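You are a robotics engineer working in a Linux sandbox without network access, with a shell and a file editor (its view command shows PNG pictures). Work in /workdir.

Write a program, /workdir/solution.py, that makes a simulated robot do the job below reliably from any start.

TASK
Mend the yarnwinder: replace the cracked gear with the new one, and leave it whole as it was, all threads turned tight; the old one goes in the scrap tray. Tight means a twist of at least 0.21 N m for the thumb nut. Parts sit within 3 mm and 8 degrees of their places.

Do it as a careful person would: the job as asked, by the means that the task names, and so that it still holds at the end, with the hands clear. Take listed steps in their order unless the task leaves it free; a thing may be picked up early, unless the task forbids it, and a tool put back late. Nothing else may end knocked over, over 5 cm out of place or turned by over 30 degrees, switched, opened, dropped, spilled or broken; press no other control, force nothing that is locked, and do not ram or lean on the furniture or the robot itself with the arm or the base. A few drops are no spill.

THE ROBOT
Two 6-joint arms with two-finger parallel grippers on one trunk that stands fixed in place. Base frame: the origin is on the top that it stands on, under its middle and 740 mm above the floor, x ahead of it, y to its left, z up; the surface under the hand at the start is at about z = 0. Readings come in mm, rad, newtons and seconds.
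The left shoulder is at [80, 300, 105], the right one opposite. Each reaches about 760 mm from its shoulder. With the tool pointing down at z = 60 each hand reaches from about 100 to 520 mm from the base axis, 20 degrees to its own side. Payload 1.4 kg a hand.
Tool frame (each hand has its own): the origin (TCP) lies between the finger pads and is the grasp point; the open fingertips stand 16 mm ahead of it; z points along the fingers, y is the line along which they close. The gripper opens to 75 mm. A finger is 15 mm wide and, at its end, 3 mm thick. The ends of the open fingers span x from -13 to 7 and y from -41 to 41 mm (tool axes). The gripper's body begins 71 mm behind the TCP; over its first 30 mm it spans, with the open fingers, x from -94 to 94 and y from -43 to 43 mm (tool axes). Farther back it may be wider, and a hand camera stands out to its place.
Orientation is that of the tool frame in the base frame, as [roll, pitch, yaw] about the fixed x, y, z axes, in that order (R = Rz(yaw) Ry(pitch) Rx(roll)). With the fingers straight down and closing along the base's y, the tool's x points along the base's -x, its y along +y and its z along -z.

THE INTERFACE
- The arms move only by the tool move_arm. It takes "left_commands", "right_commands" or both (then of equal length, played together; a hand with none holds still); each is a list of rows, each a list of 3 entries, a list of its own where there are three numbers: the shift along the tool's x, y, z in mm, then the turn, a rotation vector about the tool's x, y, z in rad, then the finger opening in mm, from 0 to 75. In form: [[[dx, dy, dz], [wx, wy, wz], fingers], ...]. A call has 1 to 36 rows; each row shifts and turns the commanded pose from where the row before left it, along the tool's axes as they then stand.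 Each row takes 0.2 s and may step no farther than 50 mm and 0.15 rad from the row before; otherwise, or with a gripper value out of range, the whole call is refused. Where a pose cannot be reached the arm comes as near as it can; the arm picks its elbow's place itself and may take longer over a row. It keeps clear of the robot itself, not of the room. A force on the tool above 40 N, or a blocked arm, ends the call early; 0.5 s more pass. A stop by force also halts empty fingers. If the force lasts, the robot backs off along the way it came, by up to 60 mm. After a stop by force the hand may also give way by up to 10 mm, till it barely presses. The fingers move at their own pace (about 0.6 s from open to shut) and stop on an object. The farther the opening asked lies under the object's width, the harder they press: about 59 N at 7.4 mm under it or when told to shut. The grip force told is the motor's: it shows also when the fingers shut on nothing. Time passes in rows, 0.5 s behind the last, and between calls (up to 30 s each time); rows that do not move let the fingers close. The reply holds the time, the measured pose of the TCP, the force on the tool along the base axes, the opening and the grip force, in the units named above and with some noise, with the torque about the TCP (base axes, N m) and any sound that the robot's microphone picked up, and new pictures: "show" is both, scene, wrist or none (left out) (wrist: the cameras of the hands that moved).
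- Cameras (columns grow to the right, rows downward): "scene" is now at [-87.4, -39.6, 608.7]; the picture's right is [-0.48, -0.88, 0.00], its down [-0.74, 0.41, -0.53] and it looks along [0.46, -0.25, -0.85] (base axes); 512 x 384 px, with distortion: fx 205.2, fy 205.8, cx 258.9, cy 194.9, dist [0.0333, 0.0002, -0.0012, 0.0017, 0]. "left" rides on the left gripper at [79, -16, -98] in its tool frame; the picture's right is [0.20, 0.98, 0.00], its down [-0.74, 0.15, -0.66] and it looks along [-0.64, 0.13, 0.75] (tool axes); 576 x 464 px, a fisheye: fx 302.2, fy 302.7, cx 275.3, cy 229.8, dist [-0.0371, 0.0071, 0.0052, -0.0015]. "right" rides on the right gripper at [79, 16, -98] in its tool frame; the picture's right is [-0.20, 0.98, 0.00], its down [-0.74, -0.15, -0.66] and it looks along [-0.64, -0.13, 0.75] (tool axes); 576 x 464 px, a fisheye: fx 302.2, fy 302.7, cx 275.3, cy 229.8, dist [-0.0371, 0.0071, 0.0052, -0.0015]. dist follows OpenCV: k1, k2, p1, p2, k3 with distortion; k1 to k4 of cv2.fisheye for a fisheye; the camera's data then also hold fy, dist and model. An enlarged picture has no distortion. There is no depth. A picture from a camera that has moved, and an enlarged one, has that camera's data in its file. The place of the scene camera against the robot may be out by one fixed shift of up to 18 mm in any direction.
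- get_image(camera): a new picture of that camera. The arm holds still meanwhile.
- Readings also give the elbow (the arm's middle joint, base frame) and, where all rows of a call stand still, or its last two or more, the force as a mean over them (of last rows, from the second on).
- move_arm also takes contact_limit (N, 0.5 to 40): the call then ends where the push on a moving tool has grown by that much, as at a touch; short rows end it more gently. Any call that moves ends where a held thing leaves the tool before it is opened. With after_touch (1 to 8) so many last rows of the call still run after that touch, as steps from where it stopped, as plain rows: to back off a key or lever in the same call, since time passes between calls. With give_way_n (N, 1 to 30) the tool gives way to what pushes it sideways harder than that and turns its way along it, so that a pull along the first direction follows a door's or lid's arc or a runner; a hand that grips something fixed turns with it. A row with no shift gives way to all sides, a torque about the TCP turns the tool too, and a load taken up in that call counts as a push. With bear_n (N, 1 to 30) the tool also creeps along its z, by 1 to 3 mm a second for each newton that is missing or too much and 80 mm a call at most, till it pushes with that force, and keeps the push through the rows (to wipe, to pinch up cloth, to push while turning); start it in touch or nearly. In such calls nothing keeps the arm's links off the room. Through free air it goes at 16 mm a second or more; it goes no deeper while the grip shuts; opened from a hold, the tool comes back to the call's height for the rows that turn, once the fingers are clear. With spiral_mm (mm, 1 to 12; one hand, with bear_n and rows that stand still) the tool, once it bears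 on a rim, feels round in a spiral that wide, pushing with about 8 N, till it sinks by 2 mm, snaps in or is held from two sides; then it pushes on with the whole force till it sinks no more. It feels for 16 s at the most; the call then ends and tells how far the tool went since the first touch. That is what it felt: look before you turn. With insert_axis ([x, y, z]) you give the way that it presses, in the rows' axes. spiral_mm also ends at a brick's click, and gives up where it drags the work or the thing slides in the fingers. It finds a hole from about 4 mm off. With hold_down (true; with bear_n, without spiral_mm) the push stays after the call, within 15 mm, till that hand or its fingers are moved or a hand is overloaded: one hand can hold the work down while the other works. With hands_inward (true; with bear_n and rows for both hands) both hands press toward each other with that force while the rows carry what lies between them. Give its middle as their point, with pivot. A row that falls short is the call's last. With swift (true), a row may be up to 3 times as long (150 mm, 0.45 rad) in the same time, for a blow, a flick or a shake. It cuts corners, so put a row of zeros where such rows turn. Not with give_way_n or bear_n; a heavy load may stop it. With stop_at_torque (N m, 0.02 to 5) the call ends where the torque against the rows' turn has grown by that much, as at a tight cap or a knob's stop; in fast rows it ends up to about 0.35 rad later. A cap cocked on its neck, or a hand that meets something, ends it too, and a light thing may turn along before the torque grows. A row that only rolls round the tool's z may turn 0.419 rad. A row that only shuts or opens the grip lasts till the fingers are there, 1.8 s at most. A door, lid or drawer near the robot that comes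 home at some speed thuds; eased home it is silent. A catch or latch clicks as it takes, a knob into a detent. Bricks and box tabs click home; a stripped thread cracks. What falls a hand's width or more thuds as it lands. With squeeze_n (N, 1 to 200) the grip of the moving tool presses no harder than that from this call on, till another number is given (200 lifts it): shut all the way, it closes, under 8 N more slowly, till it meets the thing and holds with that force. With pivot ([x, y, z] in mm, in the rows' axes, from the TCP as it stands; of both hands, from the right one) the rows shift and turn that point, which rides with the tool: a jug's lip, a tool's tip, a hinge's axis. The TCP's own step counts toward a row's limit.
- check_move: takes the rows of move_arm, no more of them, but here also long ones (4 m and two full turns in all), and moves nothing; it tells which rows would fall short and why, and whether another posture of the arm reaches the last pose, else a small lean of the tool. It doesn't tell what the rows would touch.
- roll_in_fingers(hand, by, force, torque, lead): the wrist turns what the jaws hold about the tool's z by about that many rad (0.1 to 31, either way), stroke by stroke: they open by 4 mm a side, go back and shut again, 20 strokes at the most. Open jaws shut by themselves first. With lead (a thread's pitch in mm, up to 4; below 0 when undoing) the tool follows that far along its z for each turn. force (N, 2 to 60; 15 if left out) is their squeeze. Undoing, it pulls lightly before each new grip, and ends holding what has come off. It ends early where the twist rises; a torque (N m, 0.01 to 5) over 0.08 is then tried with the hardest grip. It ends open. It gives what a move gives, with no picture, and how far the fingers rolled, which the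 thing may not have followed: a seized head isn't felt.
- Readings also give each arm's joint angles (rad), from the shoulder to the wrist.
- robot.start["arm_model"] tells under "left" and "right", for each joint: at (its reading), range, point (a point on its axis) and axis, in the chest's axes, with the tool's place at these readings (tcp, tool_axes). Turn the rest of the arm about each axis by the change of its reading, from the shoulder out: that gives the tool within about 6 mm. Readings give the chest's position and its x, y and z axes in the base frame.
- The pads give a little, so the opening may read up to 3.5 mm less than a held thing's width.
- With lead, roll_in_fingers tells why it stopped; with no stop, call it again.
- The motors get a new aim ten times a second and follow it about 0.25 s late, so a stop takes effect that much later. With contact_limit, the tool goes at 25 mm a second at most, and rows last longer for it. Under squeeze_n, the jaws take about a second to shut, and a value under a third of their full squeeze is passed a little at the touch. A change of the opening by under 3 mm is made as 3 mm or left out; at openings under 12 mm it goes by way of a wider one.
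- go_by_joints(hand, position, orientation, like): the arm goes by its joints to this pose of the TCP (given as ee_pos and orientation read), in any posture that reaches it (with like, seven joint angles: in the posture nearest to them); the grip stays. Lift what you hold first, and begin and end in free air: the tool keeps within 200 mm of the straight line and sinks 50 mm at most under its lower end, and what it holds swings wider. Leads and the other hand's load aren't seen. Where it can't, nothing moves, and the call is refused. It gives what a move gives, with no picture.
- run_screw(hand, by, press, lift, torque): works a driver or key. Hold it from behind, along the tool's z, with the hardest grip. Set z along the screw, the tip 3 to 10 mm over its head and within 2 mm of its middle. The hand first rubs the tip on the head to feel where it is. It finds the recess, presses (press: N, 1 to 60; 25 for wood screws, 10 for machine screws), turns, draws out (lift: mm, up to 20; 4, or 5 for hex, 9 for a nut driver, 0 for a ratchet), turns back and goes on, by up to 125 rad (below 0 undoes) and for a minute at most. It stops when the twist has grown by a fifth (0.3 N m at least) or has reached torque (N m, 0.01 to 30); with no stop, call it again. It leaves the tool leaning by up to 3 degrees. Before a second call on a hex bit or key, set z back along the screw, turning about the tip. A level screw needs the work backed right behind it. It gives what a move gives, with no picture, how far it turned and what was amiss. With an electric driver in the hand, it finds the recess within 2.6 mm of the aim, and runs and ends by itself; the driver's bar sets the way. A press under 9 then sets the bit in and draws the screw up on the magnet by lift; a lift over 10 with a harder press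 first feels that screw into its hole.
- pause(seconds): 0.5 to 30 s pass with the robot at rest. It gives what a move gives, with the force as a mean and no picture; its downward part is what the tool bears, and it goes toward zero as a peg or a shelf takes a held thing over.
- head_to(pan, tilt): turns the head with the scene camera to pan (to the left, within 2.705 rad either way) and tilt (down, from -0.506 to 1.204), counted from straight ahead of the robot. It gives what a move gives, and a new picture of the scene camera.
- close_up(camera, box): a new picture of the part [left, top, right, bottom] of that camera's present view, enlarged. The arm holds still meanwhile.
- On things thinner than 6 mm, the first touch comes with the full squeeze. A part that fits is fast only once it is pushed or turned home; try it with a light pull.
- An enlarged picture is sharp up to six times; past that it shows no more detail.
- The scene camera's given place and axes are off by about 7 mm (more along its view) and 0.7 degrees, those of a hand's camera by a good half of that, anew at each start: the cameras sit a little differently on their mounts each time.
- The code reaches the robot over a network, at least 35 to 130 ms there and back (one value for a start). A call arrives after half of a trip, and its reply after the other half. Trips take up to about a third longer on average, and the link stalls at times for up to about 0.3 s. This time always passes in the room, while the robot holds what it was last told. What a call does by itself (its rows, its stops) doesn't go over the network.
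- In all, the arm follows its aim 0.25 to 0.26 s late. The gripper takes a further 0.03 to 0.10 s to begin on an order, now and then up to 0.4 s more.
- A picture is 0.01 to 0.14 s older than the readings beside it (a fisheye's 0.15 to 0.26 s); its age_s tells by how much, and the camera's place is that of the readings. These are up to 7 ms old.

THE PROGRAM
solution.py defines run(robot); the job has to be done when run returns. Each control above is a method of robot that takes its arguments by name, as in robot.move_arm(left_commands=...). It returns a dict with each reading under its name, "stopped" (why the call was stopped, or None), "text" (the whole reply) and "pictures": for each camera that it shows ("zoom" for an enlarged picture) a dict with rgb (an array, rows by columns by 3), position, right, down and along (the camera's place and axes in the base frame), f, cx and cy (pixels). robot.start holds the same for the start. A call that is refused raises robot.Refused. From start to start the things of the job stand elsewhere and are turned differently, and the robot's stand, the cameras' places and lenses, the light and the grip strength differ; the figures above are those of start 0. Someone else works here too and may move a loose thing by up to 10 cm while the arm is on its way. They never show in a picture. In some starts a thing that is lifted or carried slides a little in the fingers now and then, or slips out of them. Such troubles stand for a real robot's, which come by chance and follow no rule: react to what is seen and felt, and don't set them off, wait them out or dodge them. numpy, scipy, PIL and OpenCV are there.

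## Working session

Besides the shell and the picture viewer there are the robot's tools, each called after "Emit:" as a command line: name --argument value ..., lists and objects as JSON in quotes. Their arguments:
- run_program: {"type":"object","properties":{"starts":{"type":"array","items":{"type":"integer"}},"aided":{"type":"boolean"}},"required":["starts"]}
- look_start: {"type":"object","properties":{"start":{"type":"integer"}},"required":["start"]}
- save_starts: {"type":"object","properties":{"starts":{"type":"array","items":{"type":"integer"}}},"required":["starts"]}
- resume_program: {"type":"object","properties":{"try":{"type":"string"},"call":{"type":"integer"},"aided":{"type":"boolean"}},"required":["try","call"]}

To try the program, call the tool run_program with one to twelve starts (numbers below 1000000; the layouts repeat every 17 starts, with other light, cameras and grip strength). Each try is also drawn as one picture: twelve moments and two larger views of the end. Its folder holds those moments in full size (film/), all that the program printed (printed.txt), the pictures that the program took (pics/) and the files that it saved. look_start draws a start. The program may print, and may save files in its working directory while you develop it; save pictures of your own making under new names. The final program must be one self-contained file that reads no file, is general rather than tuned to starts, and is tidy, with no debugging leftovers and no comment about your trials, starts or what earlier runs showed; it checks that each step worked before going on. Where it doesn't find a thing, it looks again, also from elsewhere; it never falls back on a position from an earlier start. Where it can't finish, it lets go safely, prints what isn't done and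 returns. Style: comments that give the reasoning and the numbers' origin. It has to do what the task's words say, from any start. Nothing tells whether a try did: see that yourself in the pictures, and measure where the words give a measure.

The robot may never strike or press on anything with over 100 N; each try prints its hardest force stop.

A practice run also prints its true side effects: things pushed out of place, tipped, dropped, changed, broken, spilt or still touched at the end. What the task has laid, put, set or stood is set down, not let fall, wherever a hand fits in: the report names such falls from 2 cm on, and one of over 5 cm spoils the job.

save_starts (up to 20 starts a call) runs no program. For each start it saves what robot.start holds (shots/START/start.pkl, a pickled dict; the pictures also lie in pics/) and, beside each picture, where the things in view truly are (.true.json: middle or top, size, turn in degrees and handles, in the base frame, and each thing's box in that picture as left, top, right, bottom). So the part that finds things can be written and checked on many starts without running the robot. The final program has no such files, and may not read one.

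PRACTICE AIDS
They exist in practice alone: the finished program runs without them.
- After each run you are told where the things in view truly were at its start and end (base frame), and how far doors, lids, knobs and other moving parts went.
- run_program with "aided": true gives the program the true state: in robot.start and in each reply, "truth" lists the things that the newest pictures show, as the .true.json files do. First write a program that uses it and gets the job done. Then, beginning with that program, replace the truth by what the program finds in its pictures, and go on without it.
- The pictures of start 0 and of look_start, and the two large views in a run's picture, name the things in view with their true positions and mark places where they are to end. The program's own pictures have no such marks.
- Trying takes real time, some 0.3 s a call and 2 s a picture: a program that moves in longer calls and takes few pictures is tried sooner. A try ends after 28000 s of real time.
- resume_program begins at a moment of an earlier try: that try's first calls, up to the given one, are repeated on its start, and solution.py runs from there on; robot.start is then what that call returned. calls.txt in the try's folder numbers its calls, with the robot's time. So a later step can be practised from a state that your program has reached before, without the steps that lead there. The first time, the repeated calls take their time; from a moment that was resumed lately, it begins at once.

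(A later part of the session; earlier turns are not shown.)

```bash
cd /workdir; ls runs | tail -20; grep -E "^(NUT|PROBE)" runs/051_start*/log.txt | cut -c1-260 | head -120
```

```text
046_start111
046_start112
046_start113
046_start114
046_start115
046_start116
046_start117
046_start118
047_start86
048_start86
049_start86
050_start86
051_start119
051_start121
051_start122
051_start123
051_start124
051_start126
051_start130
051_start86
runs/051_start119/log.txt:NUT 12 r -74.0 0:0.19 0:0.46 -2:0.50 -3:0.54
runs/051_start119/log.txt:NUT 13 r -164.0 0:0.27 -1:0.44 -3:0.50 -4:0.51 -6:0.55
runs/051_start119/log.txt:NUT 14 r -77.0 -2:0.30 -4:0.34 -5:0.41 -6:0.42 -8:0.53 -10:0.54
runs/051_start119/log.txt:NUT 15 r -170.0 0:0.41 0:0.39 -1:0.37 -1:0.39 -1:0.22 -1:0.17 -1:0.33 -1:0.36 -1:0.47 -2:0.55
runs/051_start119/log.txt:NUT 16 r -87.0 0:0.19 0:0.21 0:0.27 0:0.35 0:0.48 -1:0.59
runs/051_start119/log.txt:NUT 17 r -172.0 0:0.48 0:0.46 -1:0.41 -1:0.34 -1:0.30 -1:0.25 -1:0.23 -1:0.29 -1:0.35 -1:0.47 -2:0.58
runs/051_start119/log.txt:PROBE right nut r -88.0 grip 0 0:-0.11 0:-0.32 0:-0.32 1:-0.34 1:-0.31 1:-0.24 1:-0.17 1:-0.22 2:-0.31 2:-0.35 2:-0.35 2:-0.47 3:-0.45 4:-0.38 6:-0.34 8:-0.31 10:-0.27 11:-0.25 13:-0.19 15:-0.13 16:-0.14 18:-0.12 19:-0.11 21:-0.11
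runs/051_start119/log.txt:PROBE left nut r -174.0 grip 0 0:-0.12 0:-0.26 1:-0.45 1:-0.60 3:-0.52 5:-0.51 6:-0.42 8:-0.38 10:-0.40 11:-0.27 13:-0.27 15:-0.21 17:-0.17 18:-0.16 20:-0.10 22:-0.10 24:-0.10
runs/051_start121/log.txt:NUT 12 r 155.0 1:0.10 1:0.40 -1:0.53 -2:0.56
runs/051_start121/log.txt:NUT 13 l -60.0 0:0.31 -1:0.41 -3:0.47 -4:0.53 -6:0.55
runs/051_start121/log.txt:NUT 14 r 153.0 -1:0.34 -3:0.38 -5:0.45 -6:0.45 -7:0.45 -7:0.47 -7:0.40 -8:0.33 -8:0.32 -8:0.25 -8:0.31 -8:0.37 -9:0.47 -9:0.54
runs/051_start121/log.txt:NUT 15 l -66.0 0:0.52 -1:0.55
runs/051_start121/log.txt:NUT 16 r 144.0 -1:0.56
runs/051_start121/log.txt:NUT 17 l -67.0 0:0.45 -1:0.56
runs/051_start121/log.txt:PROBE right nut r 143.0 grip 0 0:-0.04 0:-0.21 1:-0.34 1:-0.40 1:-0.46 3:-0.46 5:-0.42 7:-0.37 8:-0.30 10:-0.25 12:-0.24 14:-0.18 15:-0.11 17:-0.12 19:-0.14 20:-0.09 21:-0.12 23:-0.09
runs/051_start121/log.txt:PROBE left nut l -68.0 grip 0 0:-0.14 1:-0.33 1:-0.44 2:-0.49 4:-0.42 6:-0.39 8:-0.33 9:-0.28 11:-0.21 13:-0.21 15:-0.16 16:-0.15 18:-0.13 20:-0.12 22:-0.08 23:-0.10
runs/051_start122/log.txt:NUT 12 r -94.0 0:0.22 -1:0.44 -3:0.50 -4:0.56
runs/051_start122/log.txt:NUT 13 r -78.0 0:0.21 -1:0.43 -2:0.50 -4:0.56
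runs/051_start122/log.txt:NUT 14 r -98.0 0:0.32 -1:0.20 -1:0.19 -1:0.33 -1:0.41 -1:0.51 -2:0.56
runs/051_start122/log.txt:NUT 15 r -82.0 0:0.16 0:0.27 0:0.31 -1:0.47 -1:0.57
runs/051_start122/log.txt:NUT 16 r -100.0 0:0.35 0:0.36 0:0.24 0:0.22 0:0.29 -1:0.40 -1:0.47 -1:0.56
runs/051_start122/log.txt:NUT 17 r -83.0 0:0.23 0:0.23 0:0.30 0:0.38 -1:0.49 -1:0.61
runs/051_start122/log.txt:PROBE right nut r -101.0 grip 0 0:-0.17 0:-0.33 0:-0.47 1:-0.54 3:-0.50 4:-0.43 6:-0.40 8:-0.33 10:-0.26 12:-0.23 14:-0.18 16:-0.16 17:-0.16 18:-0.12 20:-0.07 22:-0.11 24:-0.13
runs/051_start122/log.txt:PROBE left nut r -84.0 grip 0 0:-0.09 0:-0.27 0:-0.24 0:-0.16 0:-0.22 0:-0.32 1:-0.39 1:-0.43 2:-0.46 4:-0.41 5:-0.38 7:-0.32 9:-0.28 11:-0.23 13:-0.24 14:-0.18 16:-0.14 18:-0.10 19:-0.10 21:-0.08 22:-0.08 24:-0.09
runs/051_start123/log.txt:NUT 12 r -71.0 0:0.32 -1:0.46 -2:0.50 -4:0.55
runs/051_start123/log.txt:NUT 13 l -53.0 0:0.32 -1:0.46 -2:0.52 -4:0.54
runs/051_start123/log.txt:NUT 14 r -75.0 0:0.37 -1:0.43 -1:0.36 -1:0.35 -1:0.30 -1:0.17 -1:0.23 -1:0.28 -2:0.33 -2:0.42 -2:0.57
runs/051_start123/log.txt:NUT 15 l -57.0 -1:0.47 -2:0.58
runs/051_start123/log.txt:NUT 16 r -77.0 -1:0.46 -1:0.41 -1:0.44 -1:0.40 -2:0.34 -2:0.31 -2:0.26 -2:0.14 -2:0.32 -2:0.37 -2:0.44 -3:0.54
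runs/051_start123/log.txt:NUT 17 l -59.0 0:0.48 -1:0.65
runs/051_start123/log.txt:PROBE right nut r -80.0 grip 0 0:-0.10 1:-0.35 1:-0.53 2:-0.56 2:-0.53 3:-0.52 3:-0.40 3:-0.40 4:-0.41 4:-0.38 4:-0.29 5:-0.32 5:-0.26 5:-0.22 5:-0.18 5:-0.27 5:-0.28 6:-0.32 6:-0.36 6:-0.42 8:-0.40 10:-0.32 11:-0.32 13:-0.24
runs/051_start123/log.txt:PROBE left nut l -60.0 grip 0 0:-0.09 0:-0.24 0:-0.46 1:-0.51 3:-0.44 5:-0.41 7:-0.37 8:-0.32 10:-0.27 12:-0.23 14:-0.19 15:-0.18 17:-0.12 19:-0.07 20:-0.10 22:-0.10 23:-0.12
runs/051_start124/log.txt:NUT 12 r -9.0 1:0.23 1:0.29 1:0.16 1:0.26 0:0.34 -1:0.37 -2:0.41 -3:0.45 -5:0.54
runs/051_start124/log.txt:NUT 13 l -48.0 0:0.23 -1:0.40 -3:0.46 -4:0.52 -6:0.53 -8:0.61
runs/051_start124/log.txt:NUT 14 r -14.0 -1:0.28 -3:0.28 -5:0.31 -6:0.40 -8:0.45 -10:0.50 -11:0.53 -13:0.58
runs/051_start124/log.txt:NUT 15 l -56.0 0:0.47 -1:0.69
runs/051_start124/log.txt:NUT 16 r -27.0 0:0.37 0:0.44 0:0.52 -1:0.58
runs/051_start124/log.txt:NUT 17 l -57.0 0:0.54
runs/051_start124/log.txt:PROBE right nut r -28.0 grip 0 0:-0.08 0:-0.25 0:-0.33 1:-0.39 1:-0.28 1:-0.26 1:-0.17 1:-0.22 2:-0.34 2:-0.37 2:-0.45 3:-0.49 4:-0.48 6:-0.39 8:-0.36 10:-0.31 11:-0.27 13:-0.20 15:-0.17 16:-0.13 18:-0.16 20:-0.10 21:-0.12 23:-0.11
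runs/051_start124/log.txt:PROBE left nut l -57.0 grip 0 0:-0.07 0:-0.35 0:-0.49 1:-0.51 3:-0.50 4:-0.48 6:-0.42 8:-0.34 10:-0.31 11:-0.25 13:-0.20 15:-0.20 16:-0.16 18:-0.10 20:-0.12 22:-0.11 23:-0.09
runs/051_start126/log.txt:NUT 12 r 112.0 0:0.29 -1:0.40 -2:0.57
runs/051_start126/log.txt:NUT 13 l -21.0 0:0.26 -1:0.50 -3:0.56
runs/051_start126/log.txt:NUT 14 r 110.0 -2:0.27 -3:0.33 -5:0.40 -6:0.43 -8:0.48 -9:0.48 -10:0.56
runs/051_start126/log.txt:NUT 15 l -24.0 0:0.41 0:0.53 -1:0.58
runs/051_start126/log.txt:NUT 16 r 100.0 0:0.36 0:0.29 0:0.18 0:0.23 -1:0.35 -1:0.44 -1:0.47 -2:0.59
runs/051_start126/log.txt:NUT 17 l -25.0 0:0.42 -1:0.63
runs/051_start130/log.txt:NUT 12 r 29.0 0:0.20 0:0.40 -1:0.49 -1:0.44 -2:0.40 -2:0.35 -2:0.29 -2:0.22 -2:0.17 -2:0.26 -2:0.30 -3:0.46 -3:0.52 -4:0.55
runs/051_start130/log.txt:NUT 13 r -84.0 0:0.36 -2:0.48 -4:0.53 -5:0.56
runs/051_start130/log.txt:NUT 14 r 25.0 -1:0.30 -3:0.34 -5:0.41 -6:0.46 -7:0.54
runs/051_start130/log.txt:NUT 15 r -89.0 -1:0.54
runs/051_start130/log.txt:NUT 16 r 17.0 0:0.45 -1:0.58
runs/051_start130/log.txt:NUT 17 r -90.0 0:0.50 0:0.61
runs/051_start86/log.txt:NUT 12 r -77.0 0:0.16 0:0.40 -1:0.50 -1:0.57
runs/051_start86/log.txt:NUT 13 r -53.0 0:0.20 -1:0.43 -2:0.49 -3:0.54
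runs/051_start86/log.txt:NUT 14 r -78.0 -2:0.29 -4:0.35 -5:0.39 -6:0.40 -7:0.48 -9:0.49 -10:0.55
runs/051_start86/log.txt:NUT 15 r -56.0 -1:0.49 -1:0.51 -2:0.46 -2:0.46 -2:0.43 -3:0.36 -3:0.33 -3:0.25 -3:0.25 -3:0.13 -3:0.26 -3:0.32 -3:0.36 -4:0.43 -4:0.46 -4:0.54
runs/051_start86/log.txt:NUT 16 r -88.0 0:0.23 0:0.14 0:0.15 0:0.26 0:0.36 0:0.40 -1:0.50 -1:0.56
runs/051_start86/log.txt:NUT 17 r -61.0 0:0.46 0:0.64
runs/051_start86/log.txt:PROBE right nut r -89.0 grip 0 0:-0.19 0:-0.28 0:-0.28 1:-0.26 1:-0.19 1:-0.16 1:-0.11 1:-0.18 1:-0.26 1:-0.33 2:-0.38 2:-0.43 3:-0.45 5:-0.38 6:-0.31 8:-0.31 10:-0.24 12:-0.22 14:-0.15 15:-0.15 17:-0.13 19:-0.11 20:-0.07 21:-0.08
runs/051_start86/log.txt:PROBE left nut r -61.0 grip 0 0:-0.13 0:-0.30 0:-0.43 1:-0.41 1:-0.41 2:-0.32 2:-0.30 2:-0.35 3:-0.29 3:-0.26 3:-0.24 3:-0.20 3:-0.13 3:-0.14 3:-0.25 4:-0.33 4:-0.38 5:-0.34 5:-0.39 6:-0.41 8:-0.41 10:-0.29 12:-0.25 13:-0.24
```

```bash
cd /workdir; cat src/i_mend.py; cat work/ex11.py
```

```text
# ---------------------------------------------------------------- the repair

PITCH = 1.25  # of the studs' thread
THREAD = 7.5  # how far a nut rises before it is free
UNSURE = 3.5  # the cameras may tell a part's height wrong by some 2.5 mm, so only more than this counts
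# With this lean the wrist is right over the fingertips, so turning about them leaves the big joints still.
NUT_LEAN = 12 * DEG
# The wrist's friction adds about 0.1 N m to the reading, so the first of these is twice the 0.21 N m that counts as
# tight. Where the fingers slip on the nut before that, the next ones will do; the last still leaves 0.26 N m.
TIGHT = (0.53, 0.47, 0.42, 0.37)
BITING = 0.3  # a nut that runs freely reads no more than half of this
# Steps in degrees that try a hexagon's 60 degrees every 15 and then in between, and end where they began.
HEXAGON_TWISTS = [15, -30, 45, -8, -15, -15, -15, 23]
# Where else the bar is tried, across and along it. A stud's bevel finds its hole from 1.8 mm off.
BAR_SHIFTS = [(-2.5, 0), (2.5, 0), (0, -2.5), (0, 2.5), (0, 0)]
# A part that has fallen on its head takes five goes to be found and stood up again.
ATTEMPTS = 12


class Mender(Mover):
    """Takes the winder apart and puts it together again."""

    def survey(self):
        """Finds all things, and sets the hands' cameras right. What an earlier go has found is kept."""
        if not self.parts:
            self.find_winder()
        self.find_leaflet()
        for arm in self.arms[::-1]:
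            self.park(arm)
        for pan, tilt in HEAD_TURNS:
            if not self.find_leaflet():
                self.robot.head_to(pan=pan, tilt=tilt)
        middle = carry(self.base.pose, 40 * UP)
        for arm in self.arms[::-1]:
            self.calibrate(arm)
            if not any(self.watch(arm, middle, side) and self.calibrate(arm) and self.look(arm)
                       for side in (0, 0.4, -0.4)):
                raise Trouble("the %s camera does not show the winder" % arm.side)
        old = self.parts["cracked gear"]
        new = Part("new gear", NEW_GEAR, old.seat, old.width, old.low, old.entry)
        new.seated = False
        if new.name not in self.parts:
            self.hunt(new)
            self.parts[new.name] = new
        tray = Thing("scrap tray", TRAY, self.base.pose)
        self.hunt(tray)
        self.tray = tray
        # The bar needs the largest place, so that is kept free from the start.
        bar = self.parts["bridge bar"]
        bar.spot = self.plan_aside(bar, gone=self.seated(CONE, CAP, CRANK, NUT))[2][0]

    def take_off(self, part):
        if part in self.loose():
            return
        if part.shape is NUT and part.over_seat(part.pose):
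            arm = self.unscrew(part)
            self.lift(arm)
            return self.set_aside(arm)
        arm, grasp, places = self.plan_aside(part)
        self.pick(arm, part, grasp)
        self.set_down(arm, places)

    def scrap(self, part):
        places = part.alike(raised(self.tray.pose, TRAY_FLOOR))
        arm = self.fetch(part, places)
        place = self.bring(arm, places, 40)
        if not self.look(arm, self.tray, spread((8, 8, 3), (1, 1, 4))):
            raise Lost(self.tray, "is not where it was")
        self.tray.pose = level(self.tray.pose)
        self.put_down(arm, upright(*self.tray.pose[:2, 3], TRAY_FLOOR, yaw_of(place)), TRAY_FLOOR)
        part.scrapped = True

    def put_on(self, part):
        if part.shape is not NUT:
            self.fit_on(part, 0.0)
        else:
            if not part.over_seat(part.pose) or (part.pose - part.seat)[2, 3] > THREAD + 2:
                self.fit_on(part, THREAD)
            self.screw_on(part)
        part.seated = True

    def fit_on(self, part, rests):
        """Brings a part from wherever it is onto its axle or studs, down to `rests` above its seat."""
        arm = self.fetch(part, part.alike(part.seat))
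        for _ in range(3):
            self.aim(arm, part)
            if self.lower(arm, part, rests):
                break
            self.lift(arm)
        else:
            raise Lost(part, "does not go down to its seat")
        if part.shape is CRANK:
            self.turn_home(arm, part)
        self.let_go(arm)
        part.pose = upright(*part.seat[:2, 3], part.seat[2, 3] + rests, yaw_of(part.pose))
        doubt = spread((0.6, 0.6, 3), (1, 1, 0 if part.round else 2))
        if not self.look(arm, part, doubt, close=True) or not self.sits(part, rests):
            raise Lost(part, "does not sit on its seat")
        part.pose = level(part.pose, part.seat[2, 3] + rests)

    @staticmethod
    def sits(part, rests=0.0):
        """The task allows 3 mm and 8 degrees. A part that has caught on something stands 8 mm too high or more;
        the crank hangs by 5 degrees on its hexagon till the cap holds it down."""
        off = inv(raised(part.seat, rests)) @ part.pose
        return np.hypot(*off[:2, 3]) < 2.5 and abs(off[2, 3]) < UNSURE and tilt_of(off) < 7 * DEG

    # ------------------------------------------------------------ fitting parts

    def aim(self, arm, part):
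        """Brings the held part right over its axle or studs."""
        height = part.entry - part.seat[2, 3]
        over = raised(self.bring(arm, part.alike(part.seat), height + 10), height)
        if part.shape is BAR:
            self.look_past(arm, raised(over, 12))
        for height in (6, 3):
            planned = arm.tool @ arm.hold
            self.need_held(arm)
            over = over @ upright(yaw=part.round * yaw_of(inv(planned) @ part.pose))
            if Arm.length(over, part.pose) > 25:
                self.travel(arm, raised(over, 10) @ inv(arm.hold))
            arm.settle(raised(over, height) @ inv(arm.hold))

    def look_past(self, arm, over):
        """The bar hides the winder from the hand's camera, so it is held to one side for a look. That is taken on the
        way back, so that the joints' play lies the same way round as it will over the studs."""
        for side in np.array([(-75, 0, 0), (-58, 0, 0), (-75, 50, 0), (75, 100, 0)]):
            tool = over @ pose(side) @ inv(arm.hold)
            if self.rate(arm, arm.held.wide, tool[None], 0, self.things())[0] > 0 and clearance(
                    (tool @ arm.hold)[None], BAR.skin, self.things())[0] > 10:
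                self.travel(arm, tool)
                self.travel(arm, over @ pose(0.8 * side) @ inv(arm.hold))
                self.look(arm)
                return self.travel(arm, over @ inv(arm.hold))

    @staticmethod
    def about_axis(arm, shift, twist):
        """The command that shifts the held part and turns it about its own upright axis."""
        axis = (arm.read @ arm.hold)[:3, 3]
        return upright(*(axis + shift), twist) @ pose(-axis) @ arm.command

    def wiggle(self, arm, radius, twist):
        """Commands that circle twice round the present one and twist the held part to and fro."""
        angles = np.arange(1, 17) * FULL_TURN / 8
        sizes = np.minimum(1, np.minimum(angles, angles[-1] - angles) / 2)
        return [self.about_axis(arm, size * radius * np.array([np.cos(a), np.sin(a), 0]), size * twist * np.sin(a / 2))
                for a, size in zip(angles, sizes)]

    def lower(self, arm, part, rests):
        """Lowers the held part, and tells whether it is down to `rests` above its seat. Where it stands on a rim, on
        teeth or on a hexagon, it is wiggled, and if that does not help, eased off and turned or shifted a little."""

        def left():
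            self.check_hold(arm)
            return (arm.tool @ arm.hold - part.seat)[2, 3] - rests

        # No rim is less than 8 mm above a seat. The cap's press fit takes its last 2 mm or so.
        near, aimed = 6 if part.shape is CAP else 3, arm.tool
        changes = {BAR: BAR_SHIFTS, CRANK: HEXAGON_TWISTS, CONE: HEXAGON_TWISTS}.get(part.shape, [9, -18, 9])
        for attempt, change in enumerate(changes):
            before = np.inf
            while near < left() < before - 2:
                before = left()
                arm.shift([0, 0, -before - 3], 4, rest=0, contact_limit=5)
                if left() > near:
                    radius, twist = (3, 1) if part.shape is BAR else (2 + attempt / 4, 12)
                    arm.bear(4, self.wiggle(arm, radius, twist * DEG))
            if left() <= near:
                self.press_home(arm, part)
                return True
            if part.shape is BAR:
                arm.shift([0, 0, (aimed - arm.tool)[2, 3]], 6)
                arm.settle(pose(part.seat[:3, :2] @ change) @ aimed)
            else:
                arm.shift([0, 0, 4], rest=0)
                arm.glide([self.about_axis(arm, 0, change * DEG)], rest=0)
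        return False

    @staticmethod
    def press_home(arm, part):
        """The cap is a push fit: it snaps home under 25 N at the most. The other parts only have to touch down."""
        for force in (27, 30) if part.shape is CAP else (5,):
            arm.bear(force, rest=12 if part.shape is CAP else 4)
            if "snap" in arm.reply["text"]:
                break
        # The arm gives by 1 mm or more for 3 N, and would spring forward on letting go.
        for _ in range(4):
            if arm.force[2] > 6:
                arm.shift([0, 0, (arm.force[2] - 3) / 3], 4)

    def turn_home(self, arm, crank):
        """Turns the held crank, and the gears with it, till it points as it did."""
        for _ in range(3):
            self.need_held(arm)
            off = yaw_of(inv(crank.pose) @ crank.seat)
            if abs(off) < 2 * DEG:
                return
            arm.glide([self.about_axis(arm, 0, off * share) for share in (0.5, 1)], rest=1)

    # ------------------------------------------------------------ the nuts

    def plan_strokes(self, nut):
        """The arm that can swing its hand farthest round the nut, and the ends of that swing."""
        best = (0,)
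        for arm in self.arms:
            yaws = arm.bearing(nut.seat[:3, 3]) + np.arange(-105, 106, 5) * DEG
            tools = np.array([self.at_nut(nut, yaw, 0) for yaw in yaws])
            rating = self.rate(arm, nut.wide, tools, nut.rise(nut.seat), self.things(nut))
            for run in np.split(np.arange(len(yaws)), np.flatnonzero(rating < 22)):
                run = run[rating[run] >= 22]
                if len(run) > 8 and rating[run].sum() * (1 - 0.1 * arm.parked) > best[0]:
                    best = rating[run].sum() * (1 - 0.1 * arm.parked), arm, yaws[run[0]], yaws[run[-1]]
        if len(best) == 1:
            raise Trouble("no hand can turn the %s" % nut.name)
        return best[1:]

    @staticmethod
    def at_nut(nut, yaw, height):
        return upright(*nut.seat[:2, 3], nut.seat[2, 3] + height) @ nut.grasp(yaw, NUT_LEAN)

    def swing(self, arm, nut, start, end, height, lead=0.0, pace=0.3):
        """Commands that turn the hand round the stud from one yaw to another, following the thread."""
        return [arm.reading_for(self.at_nut(nut, yaw, np.clip(height + lead * (yaw - start) / FULL_TURN, 0, THREAD)))
                for yaw in start + (end - start) * eased(abs(end - start) / pace)]

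    def straddle(self, arm, nut, first, last, height):
        """Learns the hand's true place over the whole swing, then lowers the open fingers round the nut."""
        arm.opening = nut.wide
        self.travel(arm, self.at_nut(nut, last, 26))
        self.look(arm)
        for a, b in ((last, (first + last) / 2), ((first + last) / 2, first)):
            self.steer(arm, [self.at_nut(nut, yaw, 26) for yaw in np.linspace(a, b, 3)[1:]])
            self.look(arm)
        self.steer(arm, [self.at_nut(nut, first, height + 12)], 8)
        self.look(arm)
        self.steer(arm, [self.at_nut(nut, first, height)], 6)

    @staticmethod
    def stroke(arm, commands, **options):
        if not arm.send(commands, rest=1, swift=True, **options):
            raise Trouble("the %s arm was stopped at a nut: %s" % (arm.side, arm.reply["stopped"]))

    def nut_height(self, arm, nut, height):
        """Measures how far the nut stands over its seat, where that is thought to be `height`."""
        nut.pose = raised(nut.seat, height)
        if not self.look(arm, nut, spread((0.5, 0.5, 2), (0.5, 0.5, 0)), close=True):
            raise Lost(nut, "is not on its stud")
        return (nut.pose - nut.seat)[2, 3]

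    def unscrew(self, nut):
        """Undoes a nut, and ends holding it on top of its thread."""
        arm, first, last = self.plan_strokes(nut)
        risen = np.clip((nut.pose - nut.seat)[2, 3], 0, THREAD)
        self.straddle(arm, nut, first, last, risen)
        nut.seated = False
        while risen < 2 * THREAD:
            # 7 mm under its width, the fingers squeeze their hardest.
            self.stroke(arm, [nut.width - 7] + self.swing(arm, nut, first, last, risen, PITCH), squeeze_n=200)
            risen += PITCH * (last - first) / FULL_TURN
            nut.pose = raised(nut.seat, min(risen, THREAD))
            if risen > THREAD:
                # A nut that is still on its thread holds the soft arm back.
                hold, before = inv(arm.tool) @ nut.pose, arm.tool[2, 3]
                arm.shift([0, 0, 7], 4)
                if arm.tool[2, 3] - before > 4:
                    arm.held, arm.hold = nut, hold
                    return arm
                arm.shift([0, 0, -7], 4, rest=0)
            self.stroke(arm, [nut.wide] + self.swing(arm, nut, last, first, risen))
        raise Trouble("the %s does not come off" % nut.name)

    def screw_on(self, nut):
        """Runs a nut down that stands on its stud, or takes one that is down already, and tightens it."""
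        arm, last, first = self.plan_strokes(nut)
        height, step = (nut.pose - nut.seat)[2, 3], PITCH * (first - last) / FULL_TURN
        self.straddle(arm, nut, first, last, height)
        torques = list(TIGHT)
        for count in range(int(3 * THREAD / step)):
            if height - step > UNSURE:
                # The hand leads the nut by 1.5 mm, which presses it into the thread with about 4 N.
                commands = self.swing(arm, nut, first, last, height - 1.5, PITCH)
                self.stroke(arm, [nut.width - 7] + commands, squeeze_n=200)
            else:
                arm.grip(nut.width - 7, squeeze_n=200)
                commands = self.swing(arm, nut, first, last, height - 1, PITCH, 0.11)
                # The stop takes effect late, so a nut that is down already is only turned in small steps.
                if nut.seated or not arm.send(commands, stop_at_torque=0.22):
                    most = self.tighten(arm, torques[0])
                    if most > torques[0]:
                        break
                    if most > BITING:
                        torques = torques[1:] or torques
            height = max(0, height - step)
            self.stroke(arm, [nut.wide] + self.swing(arm, nut, hand_yaw(arm.tool), first, height))
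            if count % 4 == 3 and not nut.seated:
                height = np.clip(self.nut_height(arm, nut, height), 0, THREAD)
        else:
            raise Trouble("the %s does not get tight" % nut.name)
        arm.grip(nut.wide)
        self.steer(arm, [self.at_nut(nut, hand_yaw(arm.tool), 26)], 10)
        if not nut.seated and self.nut_height(arm, nut, 0) > UNSURE:
            self.unscrew(nut)
            raise Trouble("the %s jammed on its thread, and was undone again" % nut.name)
        nut.pose = nut.seat

    @staticmethod
    def tighten(arm, torque):
        """Twists on in small steps till the torque shows at rest, and gives the most that showed. The wrist gives
        1 degree for 0.12 N m. The steps span more than the 22.5 degrees of a flute, so the best hold is among them."""
        most = 0.0
        for twist in [4] + [2] * 15:
            arm.shift([0, 0, 0, 0, 0, -twist * DEG], rest=3)
            most = max(most, arm.moment[2])
            if most > torque:
                break
        return most

    # ------------------------------------------------------------ the whole job

    def free_hands(self):
        """Sets down what is held, and raises the open hands."""
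        for arm in self.arms:
            if arm.held:
                self.lift(arm)
                self.set_aside(arm)
            if not arm.parked:
                arm.grip(min(75, max(arm.opening, arm.width + 12)))
                self.rise(arm, min(60, 135 - arm.tool[2, 3]))

    def recover(self):
        """Gets back to empty hands, with each part standing on the table or on its axle, in a known place."""
        self.free_hands()
        if self.tray and self.tray.lost:
            self.hunt(self.tray)
        for part in self.parts.values():
            if part.lost:
                self.find_again(part)
        for part in self.parts.values():
            placed = part.seated or part.scrapped or part.over_seat(part.pose)
            if not (placed or part in self.loose() and self.best_arm(part, part.pose, part.pose[None])):
                self.pick_up_fallen(part)

    def find_again(self, part):
        """Looks for a lost part on its axle, then lying anyhow near where it was, then all over the table."""
        part.seated, part.handle, was = False, part.usual, part.pose
        if np.linalg.norm((was - part.seat)[:2, 3]) < 25 and (arm := self.watcher(part.seat[:3, 3])):
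            for height in np.arange(part.seat[2, 3], part.entry + 6, 8):
                part.pose = upright(*part.seat[:2, 3], height, yaw_of(was))
                if self.look(arm, part, spread((1, 1, 3), (2, 2, 0 if part.round else 10)), close=True):
                    part.lost = False
                    return
        for side in (0, 0.8, -0.8):
            part.pose = level(was)
            if arm := self.watcher(carry(part.pose, 20 * UP), side):
                reach = 70 + 60 * abs(side)
                if self.spot_thing(self.hand_eye(arm), part, reach, flat=False) and self.confirm(part, side):
                    return
        for eye in self.eyes(was[:3, 3]):
            part.pose = level(was)
            flat = self.spot_thing(eye, part)
            if flat and part.shape not in STUBBY:
                part.lost = False
                return
            if (flat or self.spot_thing(eye, part, flat=False)) and self.confirm(part, 0):
                return
        part.pose = level(was)
        raise Trouble("the %s is nowhere to be seen" % part.name)

    def confirm(self, part, side):
        """One view leaves open how far off a part is and how it lies, so it has to show from two of three sides."""
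        rivals = [(0.0, 0, T, spread(6, 5)) for T in part.lookalikes()]
        for turn in (0, 0.6, -0.6):
            if arm := self.watcher(carry(part.pose, part.shape.corners).mean(0), side + turn):
                pictures = self.pictures(arm, part)
                self.sight(arm, pictures)
                for k, (score, views, part.pose, doubt) in enumerate(rivals):
                    if quality := self.locate(arm, pictures, part, doubt):
                        quality -= 0.3 * part.wrong_end(pictures[1], self.view(arm, [part])[0][1])
                        rivals[k] = score + quality, views + 1, part.pose, part.doubt + spread(1.5, 1)
                _, views, part.pose, _ = max(rivals, key=lambda rival: rival[0])
                part.lost = views < 2
        part.pose = part.at_rest(part.pose)
        return not part.lost

    @property
    def setbacks(self):
        """What a step may fail with; numpy raises the last two where a view or a plan leaves nothing to go by."""
        return Trouble, self.robot.Refused, ValueError, IndexError

    def persist(self, step, *parts):
        """Does a step, and if that goes wrong, tidies up and tries again."""
        for attempt in range(ATTEMPTS):
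            if attempt % 6 == 0:
                for arm in self.arms:
                    arm.tried.clear()
            try:
                if attempt and self.parts:
                    self.recover()
                if self.tray:
                    self.review(self.head_eye())
                return step(*parts)
            except self.setbacks as trouble:
                print("Setback: %s." % trouble)
        raise Trouble("a step has failed %d times" % ATTEMPTS)

    def point_crank(self, crank):
        """Fitting the cone may have turned the gears on."""
        if not crank.seated:
            self.put_on(crank)
        if not self.inspect(crank, spread(0.5, (0.5, 0.5, 10))):
            raise Trouble("the crank does not show on its seat")
        if abs(yaw_of(inv(crank.seat) @ crank.pose)) > 3 * DEG:
            plan = self.best_arm(crank, crank.pose, crank.seat[None])
            if not plan:
                raise Trouble("no hand can turn the crank")
            self.reach_for(plan[0], crank, plan[1])
            self.close_on(plan[0], crank)
            self.turn_home(plan[0], crank)
            self.let_go(plan[0])

    def steps(self):
        """The leaflet's steps backward as far as the big gear, then forward again."""
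        *others, old, new = self.parts.values()
        on = [("put on the " + p.name, self.put_on, p) for p in [new] + others[::-1]]
        # Drawing one end of the bar down takes load off the other end's nut, so they are gone over again in turn.
        nuts = [p for p in others[::-1] if p.shape is NUT]
        after = 2 + others[::-1].index(nuts[-1])
        on[after:after] = [("tighten the %s again" % p.name, self.put_on, p) for p in 2 * nuts]
        return ([("take off the " + p.name, self.take_off, p) for p in others]
                + [("scrap the cracked gear", self.scrap, old)] + on
                + [("turn the crank to where it pointed", self.point_crank, self.parts["crank"])])

    def leave(self):
        """Ends with both hands empty and out of the way, as far as that can be done."""
        for arm in self.arms:
            with suppress(*self.setbacks):
                if arm.held:
                    self.set_aside(arm)
            with suppress(*self.setbacks):
                if arm.held:
                    # Wherever it is, the part is lowered till it touches before it is let go.
                    arm.shift([0, 0, -(arm.tool @ arm.hold)[2, 3] - 10], 4, contact_limit=5)
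                    self.let_go(arm)
        with suppress(*self.setbacks):
            self.free_hands()
            for arm in self.arms:
                if not arm.parked:
                    self.park(arm)


def run(robot):
    job, to_do = Mender(robot), []
    try:
        job.persist(job.survey)
        to_do = job.steps()
        while to_do:
            job.persist(*to_do[0][1:])
            del to_do[0]
        print("The yarnwinder is mended.")
    except Exception as trouble:  # whatever stops the job, the hands still have to let go safely
        print("Giving up (%s). Not done: %s." % (trouble, "; ".join(step[0] for step in to_do) or "everything"))
    job.leave()
# nut logging + probe of both nuts after the job (dev only)
def nut_yaw(arm):
    n=[t for t in LASTTRUTH if t['name']=='thumb nut']
    return min(n,key=lambda t:np.hypot(*(np.array(t['centre'])-arm.read[:3,3])[:2]))['yaw'] if n else 0
_tighten=Mender.tighten
def tighten(arm,torque):
    out=[];b=nut_yaw(arm);sh=arm.shift
    def shift(*a,**k):
        r=sh(*a,**k);out.append('%d:%.2f'%(wrap(nut_yaw(arm)-b,360),arm.moment[2]));return r
    arm.shift=shift
    try: r=_tighten(arm,torque)
    finally: del arm.shift
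    log('NUT',NSTEP[0],arm.side[0],b,' '.join(out));return r
Mender.tighten=staticmethod(tighten)
_run2=run
@guarded
def run(robot):
    _run2(robot);job=JOB
    for name in ('right nut','left nut'):
        nut=job.parts[name];arm,first,last=job.plan_strokes(nut);job.straddle(arm,nut,(first+last)/2,last,0)
        b=nut_yaw(arm);arm.grip(nut.width-7,squeeze_n=200);out=['grip %d'%wrap(nut_yaw(arm)-b,360)]
        for k in range(24):
            arm.shift([0,0,0,0,0,1.5*DEG],rest=3);d=wrap(nut_yaw(arm)-b,360);out.append('%d:%.2f'%(d,arm.moment[2]))
            if d>22: break
        arm.grip(nut.wide);job.steer(arm,[job.at_nut(nut,hand_yaw(arm.tool),26)],10)
        log('PROBE',name,arm.side[0],b,' '.join(out))
    job.leave()
```

```bash
cd /workdir; grep -il "crack" runs/05*/calls.txt 2>/dev/null | head; ls runs/051_start86 | head -30; for s in 86 119 121 122 123 124 126 130; do echo "== $s"; cut -c1-200 runs/051_start$s/printed.txt | head -20; done
```

```text
calls.txt
ck_00.pkl
ck_01.pkl
ck_02.pkl
ck_03.pkl
ck_04.pkl
ck_05.pkl
ck_06.pkl
ck_07.pkl
ck_08.pkl
ck_09.pkl
ck_10.pkl
ck_11.pkl
ck_12.pkl
ck_13.pkl
ck_14.pkl
ck_15.pkl
ck_16.pkl
ck_17.pkl
ck_18.pkl
ck_19.pkl
ck_20.pkl
ck_21.pkl
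ck_end.pkl
ck_t1131.pkl
ck_t659.pkl
ck_t967.pkl
film
film.png
fit_0010.pkl
== 86
#659 Setback: the crank slipped out of the fingers.
#967 Setback: the crank is nowhere to be seen.
#1131 Setback: the crank could not be stood up in one go.
#1267 The yarnwinder is mended.
== 119
#508 Setback: the left nut is not where it was.
#535 Setback: the left nut is not between the fingers.
#574 Setback: the left nut could not be stood up in one go.
#773 Setback: the crank slipped out of the fingers.
#915 The yarnwinder is mended.
== 121
#393 Setback: the bridge bar is not where it was.
#689 moved
#730 moved
#806 moved
#855 The yarnwinder is mended.
== 122
#99 Setback: the crank slipped out of the fingers.
#153 Setback: the crank could not be stood up in one go.
#720 Setback: the axle cap slipped out of the fingers.
#805 The yarnwinder is mended.
== 123
#228 Setback: the double gear slipped out of the fingers.
#267 Setback: the cracked gear slipped out of the fingers.
#737 The yarnwinder is mended.
== 124
#757 The yarnwinder is mended.
== 126
#375 Setback: the new gear slipped out of the fingers.
#941 The yarnwinder is mended.
#944 FAILED Trouble('no hand can turn the right nut')
== 130
#156 Setback: the left nut slipped out of the fingers.
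#443 Setback: the right nut slipped out of the fingers.
#492 Setback: the right nut could not be stood up in one go.
#533 Setback: the right nut could not be stood up in one go.
#929 The yarnwinder is mended.
#931 FAILED Trouble('no hand can turn the right nut')
```

```bash
cd /workdir; cat work/dev.py; cat work/ex7.py; cat work/build.sh; wc -l src/*.py
```

```text
# ================= development harness
import pickle,sys,time,os,json,traceback
np.set_printoptions(precision=2,suppress=True,linewidth=200)
import builtins
_LOG=open('log.txt','w') if os.getcwd()!='/workdir' else open('/tmp/log.txt','w')
def log(*a,**k): builtins.print(*a,**k,file=_LOG,flush=True)
def print(*a): builtins.print('#%d'%ROBOT.calls,*a);log('PRINT',*a)
U6=np.array([1,1,1,57.3,57.3,57.3]);LASTTRUTH=[];ROBOT=None;JOB=None;KEEP=True
class Logged:
    def __init__(s,robot,calls=0):
        s.r=robot;s.start=robot.start;s.Refused=robot.Refused;s.calls=calls;s.t=0
    def __getattr__(s,n):
        if n.startswith('__'): raise AttributeError(n)
        def f(**k):
            global LASTTRUTH
            s.calls+=1;r=getattr(s.r,n)(**k);s.t=r.get('t',s.t)
            if r.get('truth'): LASTTRUTH=r['truth']
            extra=[l for l in r['text'].split('\n') if l and 'changed by as much' not in l and not l.startswith(('left_','right_','chest','head','t:','left joints','right joints','truth','stops so far'))] if n not in('get_image','close_up') else []
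            if extra: log('      [%d %s] %s'%(s.calls,n,' | '.join(extra)[:300]))
            return r
        return f
def report(arm,tag):
    log('   %-10s #%d t%.0f %s'%(tag,ROBOT.calls,ROBOT.t,arm.side[0]),arm.tool[:3,3].round(1),'yaw %.0f lean %.0f'%(hand_yaw(arm.tool)/DEG,np.arccos(-arm.tool[2,2])/DEG),'r-c',(gap(arm.read,arm.command)*U6).round(1),'F',arm.force.round(0),'Mz',arm.moment[2],'w',arm.width)
SHAPES={k:v for k,v in list(globals().items()) if isinstance(v,Shape)}
def sname(sh): return ([k for k,v in SHAPES.items() if v is sh] or ['finger'])[0]
class Saver(pickle.Pickler):
    def persistent_id(s,o):
        if isinstance(o,Logged): return 'ROBOT'
        if isinstance(o,Shape): return sname(o)
        if isinstance(o,type) and globals().get(o.__name__) is o and o.__module__ in('<run_path>','__main__','builtins'): return o.__name__
class Loader(pickle.Unpickler):
    def persistent_load(s,n): return globals()[n]
def save(job,name):
    for a in job.arms: a.reply={k:v for k,v in a.reply.items() if k!='pictures'}
    Saver(open('ck_%s.pkl'%name,'wb')).dump((ROBOT.calls,job));log('== checkpoint',name,'call',ROBOT.calls,'t',ROBOT.t)
def load(robot,path):
    global ROBOT,JOB
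    ROBOT=Logged(robot);ROBOT.calls,JOB=Loader(open(path,'rb')).load()
    if 'room' not in JOB.__dict__: JOB.stand=JOB.fixed.pop(0);JOB.room=[JOB.stand]+[Thing('wall',WALL,JOB.base.pose@T) for T in WALLS]
    for t in JOB.things()+[a.held for a in JOB.arms if a.held]:
        for k,v in dict(unsure=False,lost=False,doubt=None,trail=[],scrapped=t.shape is OLD_GEAR and 2<t.pose[2,3]<6).items(): t.__dict__.setdefault(k,v)
    for t in JOB.parts.values():
        if 'handle' not in t.__dict__: t.handle=t.usual=(0,t.low,t.__dict__['width'])
    for a in JOB.arms: a.__dict__.setdefault('tried',[])
    JOB.__dict__.setdefault('leaflet',JOB.fixed[-1])
    return JOB
def begin(robot):
    global ROBOT,JOB
    ROBOT=Logged(robot);JOB=Mender(ROBOT);return JOB
def packed(p): return dict(rgb=cv2.imencode('.jpg',p.rgb.astype(np.uint8),[1,97,cv2.IMWRITE_JPEG_SAMPLING_FACTOR,cv2.IMWRITE_JPEG_SAMPLING_FACTOR_444])[1],f=p.f[0],fy=p.f[1],cx=p.centre[0],cy=p.centre[1],model=p.model,dist=p.dist,position=p.read[:3,3],right=p.read[:3,0],down=p.read[:3,1],along=p.read[:3,2])
_refine=Fit.refine;NFIT=[0]
def refine(s,*a,**k):
    _refine(s,*a,**k);NFIT[0]+=1;log('      fit%d %s q%.2f len%d'%(NFIT[0],'+'.join(sname(g[0]) for g in s.group),s.quality,s.length),(s.step*U6).round(1))
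    if KEEP and len(s.pictures[0].__dict__.setdefault('kept',[]))<3 and (s.quality<0.72 or KEEP==2) and not s.pictures[0].kept.append(1): Saver(open('fit_%04d.pkl'%NFIT[0],'wb')).dump(dict(pics=[packed(p) for p in s.pictures],group=s.group if sname(s.group[0][0])!='finger' else [],others=[o for o in s.others if sname(o[0])!='finger'],fingers=[T for sh,T in s.group+s.others if sname(sh)=='finger'],about=s.about,doubt=s.doubt,step=s.step,call=ROBOT.calls))
    return s
Fit.refine=refine
def trace(cls,name,after):
    f=getattr(cls,name);static=isinstance(cls.__dict__[name],staticmethod)
    def g(*a,**k):
        r=f(*a,**k);after(r,*a,**k);return r
    setattr(cls,name,staticmethod(g) if static else g)
OFFSET=np.zeros(3)
def tru(part,T=None):
    T=part.pose if T is None else T
    if hasattr(JOB,'truthW'): T=JOB.truthW@inv(JOB.base.pose)@T
    out=[(np.linalg.norm(np.array(t['centre'])-T[:3,3]),t) for t in LASTTRUTH if t['name']==('thumb nut' if 'nut' in part.name else part.name)]
    if not out: return ()
    t=min(out,key=lambda x:x[0])[1];c=carry(T,(part.shape.corners.max(0)+part.shape.corners.min(0))/2)
    return 'est-true',(c-t['centre']).round(1),'yaw %.1f/%.0f tilt %.1f/%d'%(yaw_of(T)/DEG,wrap((t['yaw']+90)*DEG)/DEG,tilt_of(T)/DEG,t['tilt'])
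def _fw(r,s):
    t=[t for t in s.robot.start.get('truth',[]) if t['name']=='bridge bar']
    if t: s.truthW=upright(*t[0]['centre'][:2]);log('winder error',gap(s.base.pose,s.truthW)*U6)
trace(Bench,'find_winder',_fw)
trace(Bench,'locate',lambda r,s,arm,pics,part,*a,**k:log('      #%d %s %s'%(ROBOT.calls,part.name,'at' if r else 'NOT at'),part.pose[:3,3].round(1),*tru(part)))
trace(Bench,'spot_thing',lambda r,s,eye,part,*a,**k:(r or not a) and log('      #%d spot %s by %s: %s'%(ROBOT.calls,part.name,eye.name,r),part.pose[:3,3].round(1),*tru(part)))
trace(Bench,'review',lambda r,*a:r and print('moved'))
def _held(arm,tag):
    report(arm,tag)
    if arm.held: log('         above seat %.1f'%(arm.tool@arm.hold-arm.held.seat)[2,3],*tru(arm.held,arm.tool@arm.hold))
trace(Arm,'bear',lambda r,s,*a,**k:_held(s,'bear'))
trace(Arm,'shift',lambda r,s,*a,**k:_held(s,'touch') if 'contact_limit' in k else report(s,'twist') if k.get('rest')==3 else None)
for _n in ('travel','reach_for','close_on','lift'): trace(Mover,_n,lambda r,s,arm,*a,_n=_n,**k:report(arm,_n))
for _n in ('straddle','aim','turn_home'): trace(Mender,_n,lambda r,s,arm,*a,_n=_n,**k:report(arm,_n))
trace(Mender,'plan_strokes',lambda r,*a:log('   strokes',r[0].side,round(r[1]/DEG),round(r[2]/DEG)))
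trace(Mender,'stroke',lambda r,arm,*a,**k:report(arm,'stroke') if k else None)
_recover=Mender.recover
def recover(s):
    for a in s.arms:
        if not a.parked: report(a,'TROUBLE')
    for t in s.things():
        if t.lost: log('   LOST',t.name,'at',t.pose[:3,3].round())
    save(s,'t%d'%ROBOT.calls);return _recover(s)
Mender.recover=recover
trace(Mender,'find_again',lambda r,s,part:log('   FOUND',part.name,part.pose[:3,3].round(1),*tru(part)))
trace(Mender,'confirm',lambda r,s,part,side:log('   CONFIRM',r,part.name,part.pose[:3,3].round(1),*tru(part)))
def guarded(f):
    def run(robot):
        try: f(robot)
        except Exception as e: log(traceback.format_exc());print('FAILED',repr(e)[:300])
    return run
def do_steps(job,first=0,last=99):
    for k,(text,step,part) in list(enumerate(job.steps()))[first:last]:
        log('=====',k,text);job.persist(step,part);save(job,'%02d'%(k+1))
_send=Arm.send
def send(s,*a,**k):
    f=s.force;r=_send(s,*a,**k)
    if 'passed its limit' in (s.reply['stopped'] or '') or (s.held and s.held.shape is CAP and s.held.over_seat(s.tool@s.hold) and (s.tool@s.hold-s.held.seat)[2,3]<3): log('   force before',f);report(s,'send')
    return r
Arm.send=send
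_persist=Mender.persist;NSTEP=[0]
def persist(s,step,*parts):
    log('=====',NSTEP[0],step.__name__,*[p.name for p in parts]);_persist(s,step,*parts);save(s,'%02d'%NSTEP[0]);NSTEP[0]+=1
Mender.persist=persist
_run=run
@guarded
def run(robot):
    global ROBOT,JOB
    ROBOT=Logged(robot);init=Mender.__init__
    def remember(s,r):
        global JOB
        JOB=s;init(s,r)
    Mender.__init__=remember
    _run(ROBOT);save(JOB,'end')
#!/bin/bash
cd /workdir; cat src/*.py "$@" > solution.py; python3 -c "compile(open('solution.py').read(),'solution.py','exec')"
   179 src/a_geom.py
   231 src/b_shape.py
   103 src/c_fit.py
    94 src/d_parts.py
   277 src/e_arm.py
   220 src/f_find.py
   103 src/f_plan.py
   371 src/g_bench.py
   390 src/h_move.py
   464 src/i_mend.py
  2432 total
```

```bash
cd /workdir; for s in 86 119 130; do echo "== $s"; grep -n -B3 -A2 "passed its limit" runs/051_start$s/log.txt | cut -c1-260 | head -30; done; grep -ih "sound\|microphone\|heard" runs/051_start*/log.txt | sed 's/\[[0-9]* /[/' | cut -c1-120 | sort | uniq -c | sort -rn | head
```

```text
== 86
1122-      fit644 BASE+BAR q0.88 len312 [ 0.8 -0.1  0.4 -0.1 -0.3  0.3]
1123-      fit645 CRANK q0.76 len119 [-0.3  1.1 -0.4  1.   0.1  0.5]
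1124-      #1116 crank at [217.  -31.   33.9] est-true [-0.4  0.2 -0.2] yaw -36.0/-99 tilt 92.2/96
1125:      [1118 move_arm] stopped in row 4 (left hand): the force on the tool passed its limit at 43 N (the readings are from after the stop); the commanded pose is now the measured one
1126-   force before [-6.56 14.18 20.98]
1127-   send       #1118 t1718 l [176.7   5.4  21.6] yaw -88 lean 34 r-c [0. 0. 0. 0. 0. 0.] F [-4.  8. 15.] Mz -0.12 w 31.7
== 119
638-      fit296 BASE+BAR q0.81 len335 [-0.1  0.3  0.4 -0.2 -0.1  0.1]
639-      fit297 NUT q0.70 len106 [-0.3  0.9 -0.5  1.   0.6  1.4]
640-      #532 left nut at [ 215.1 -338.9    4. ] est-true [3.3 1.3 0.2] yaw -57.2/-57 tilt 56.6/0
641:      [534 move_arm] stopped in row 4 (right hand): the force on the tool passed its limit at 44 N (the readings are from after the stop); the commanded pose is now the measured one
642-   force before [  3.25 -16.01  28.5 ]
643-   send       #534 t922 r [ 202.7 -352.7   27. ] yaw -8 lean 35 r-c [0. 0. 0. 0. 0. 0.] F [ 4. -6. 14.] Mz 0.04 w 40.7
== 130
858-      fit400 NUT q0.94 len116 [ 1.  -1.8  0.3 -0.6  0.4 -7.8]
859-      #514 right nut at [ 226.8 -606.2   15.1] est-true [ 4.2 -1.7 -0.4] yaw -116.4/148 tilt 179.7/180
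860-   reach_for  #518 t817 r [ 217.8 -594.2   13.1] yaw -52 lean 38 r-c [-6.5 10.6 -3.3  2.9  1.1 -0.7] F [-10.  19.  24.] Mz -0.32 w 40.0
861:      [519 move_arm] stopped in row 1 (right hand): the force on the tool passed its limit at 40 N (the readings are from after the stop); the commanded pose is now the measured one
862-   force before [-10.4  18.7  24.5]
863-   send       #519 t818 r [ 217.4 -596.5   16.6] yaw -52 lean 39 r-c [0. 0. 0. 0. 0. 0.] F [-11.  17.  24.] Mz -0.05 w 33.6
      8       [move_arm] heard: snap
      8       [move_arm] heard: pop
```

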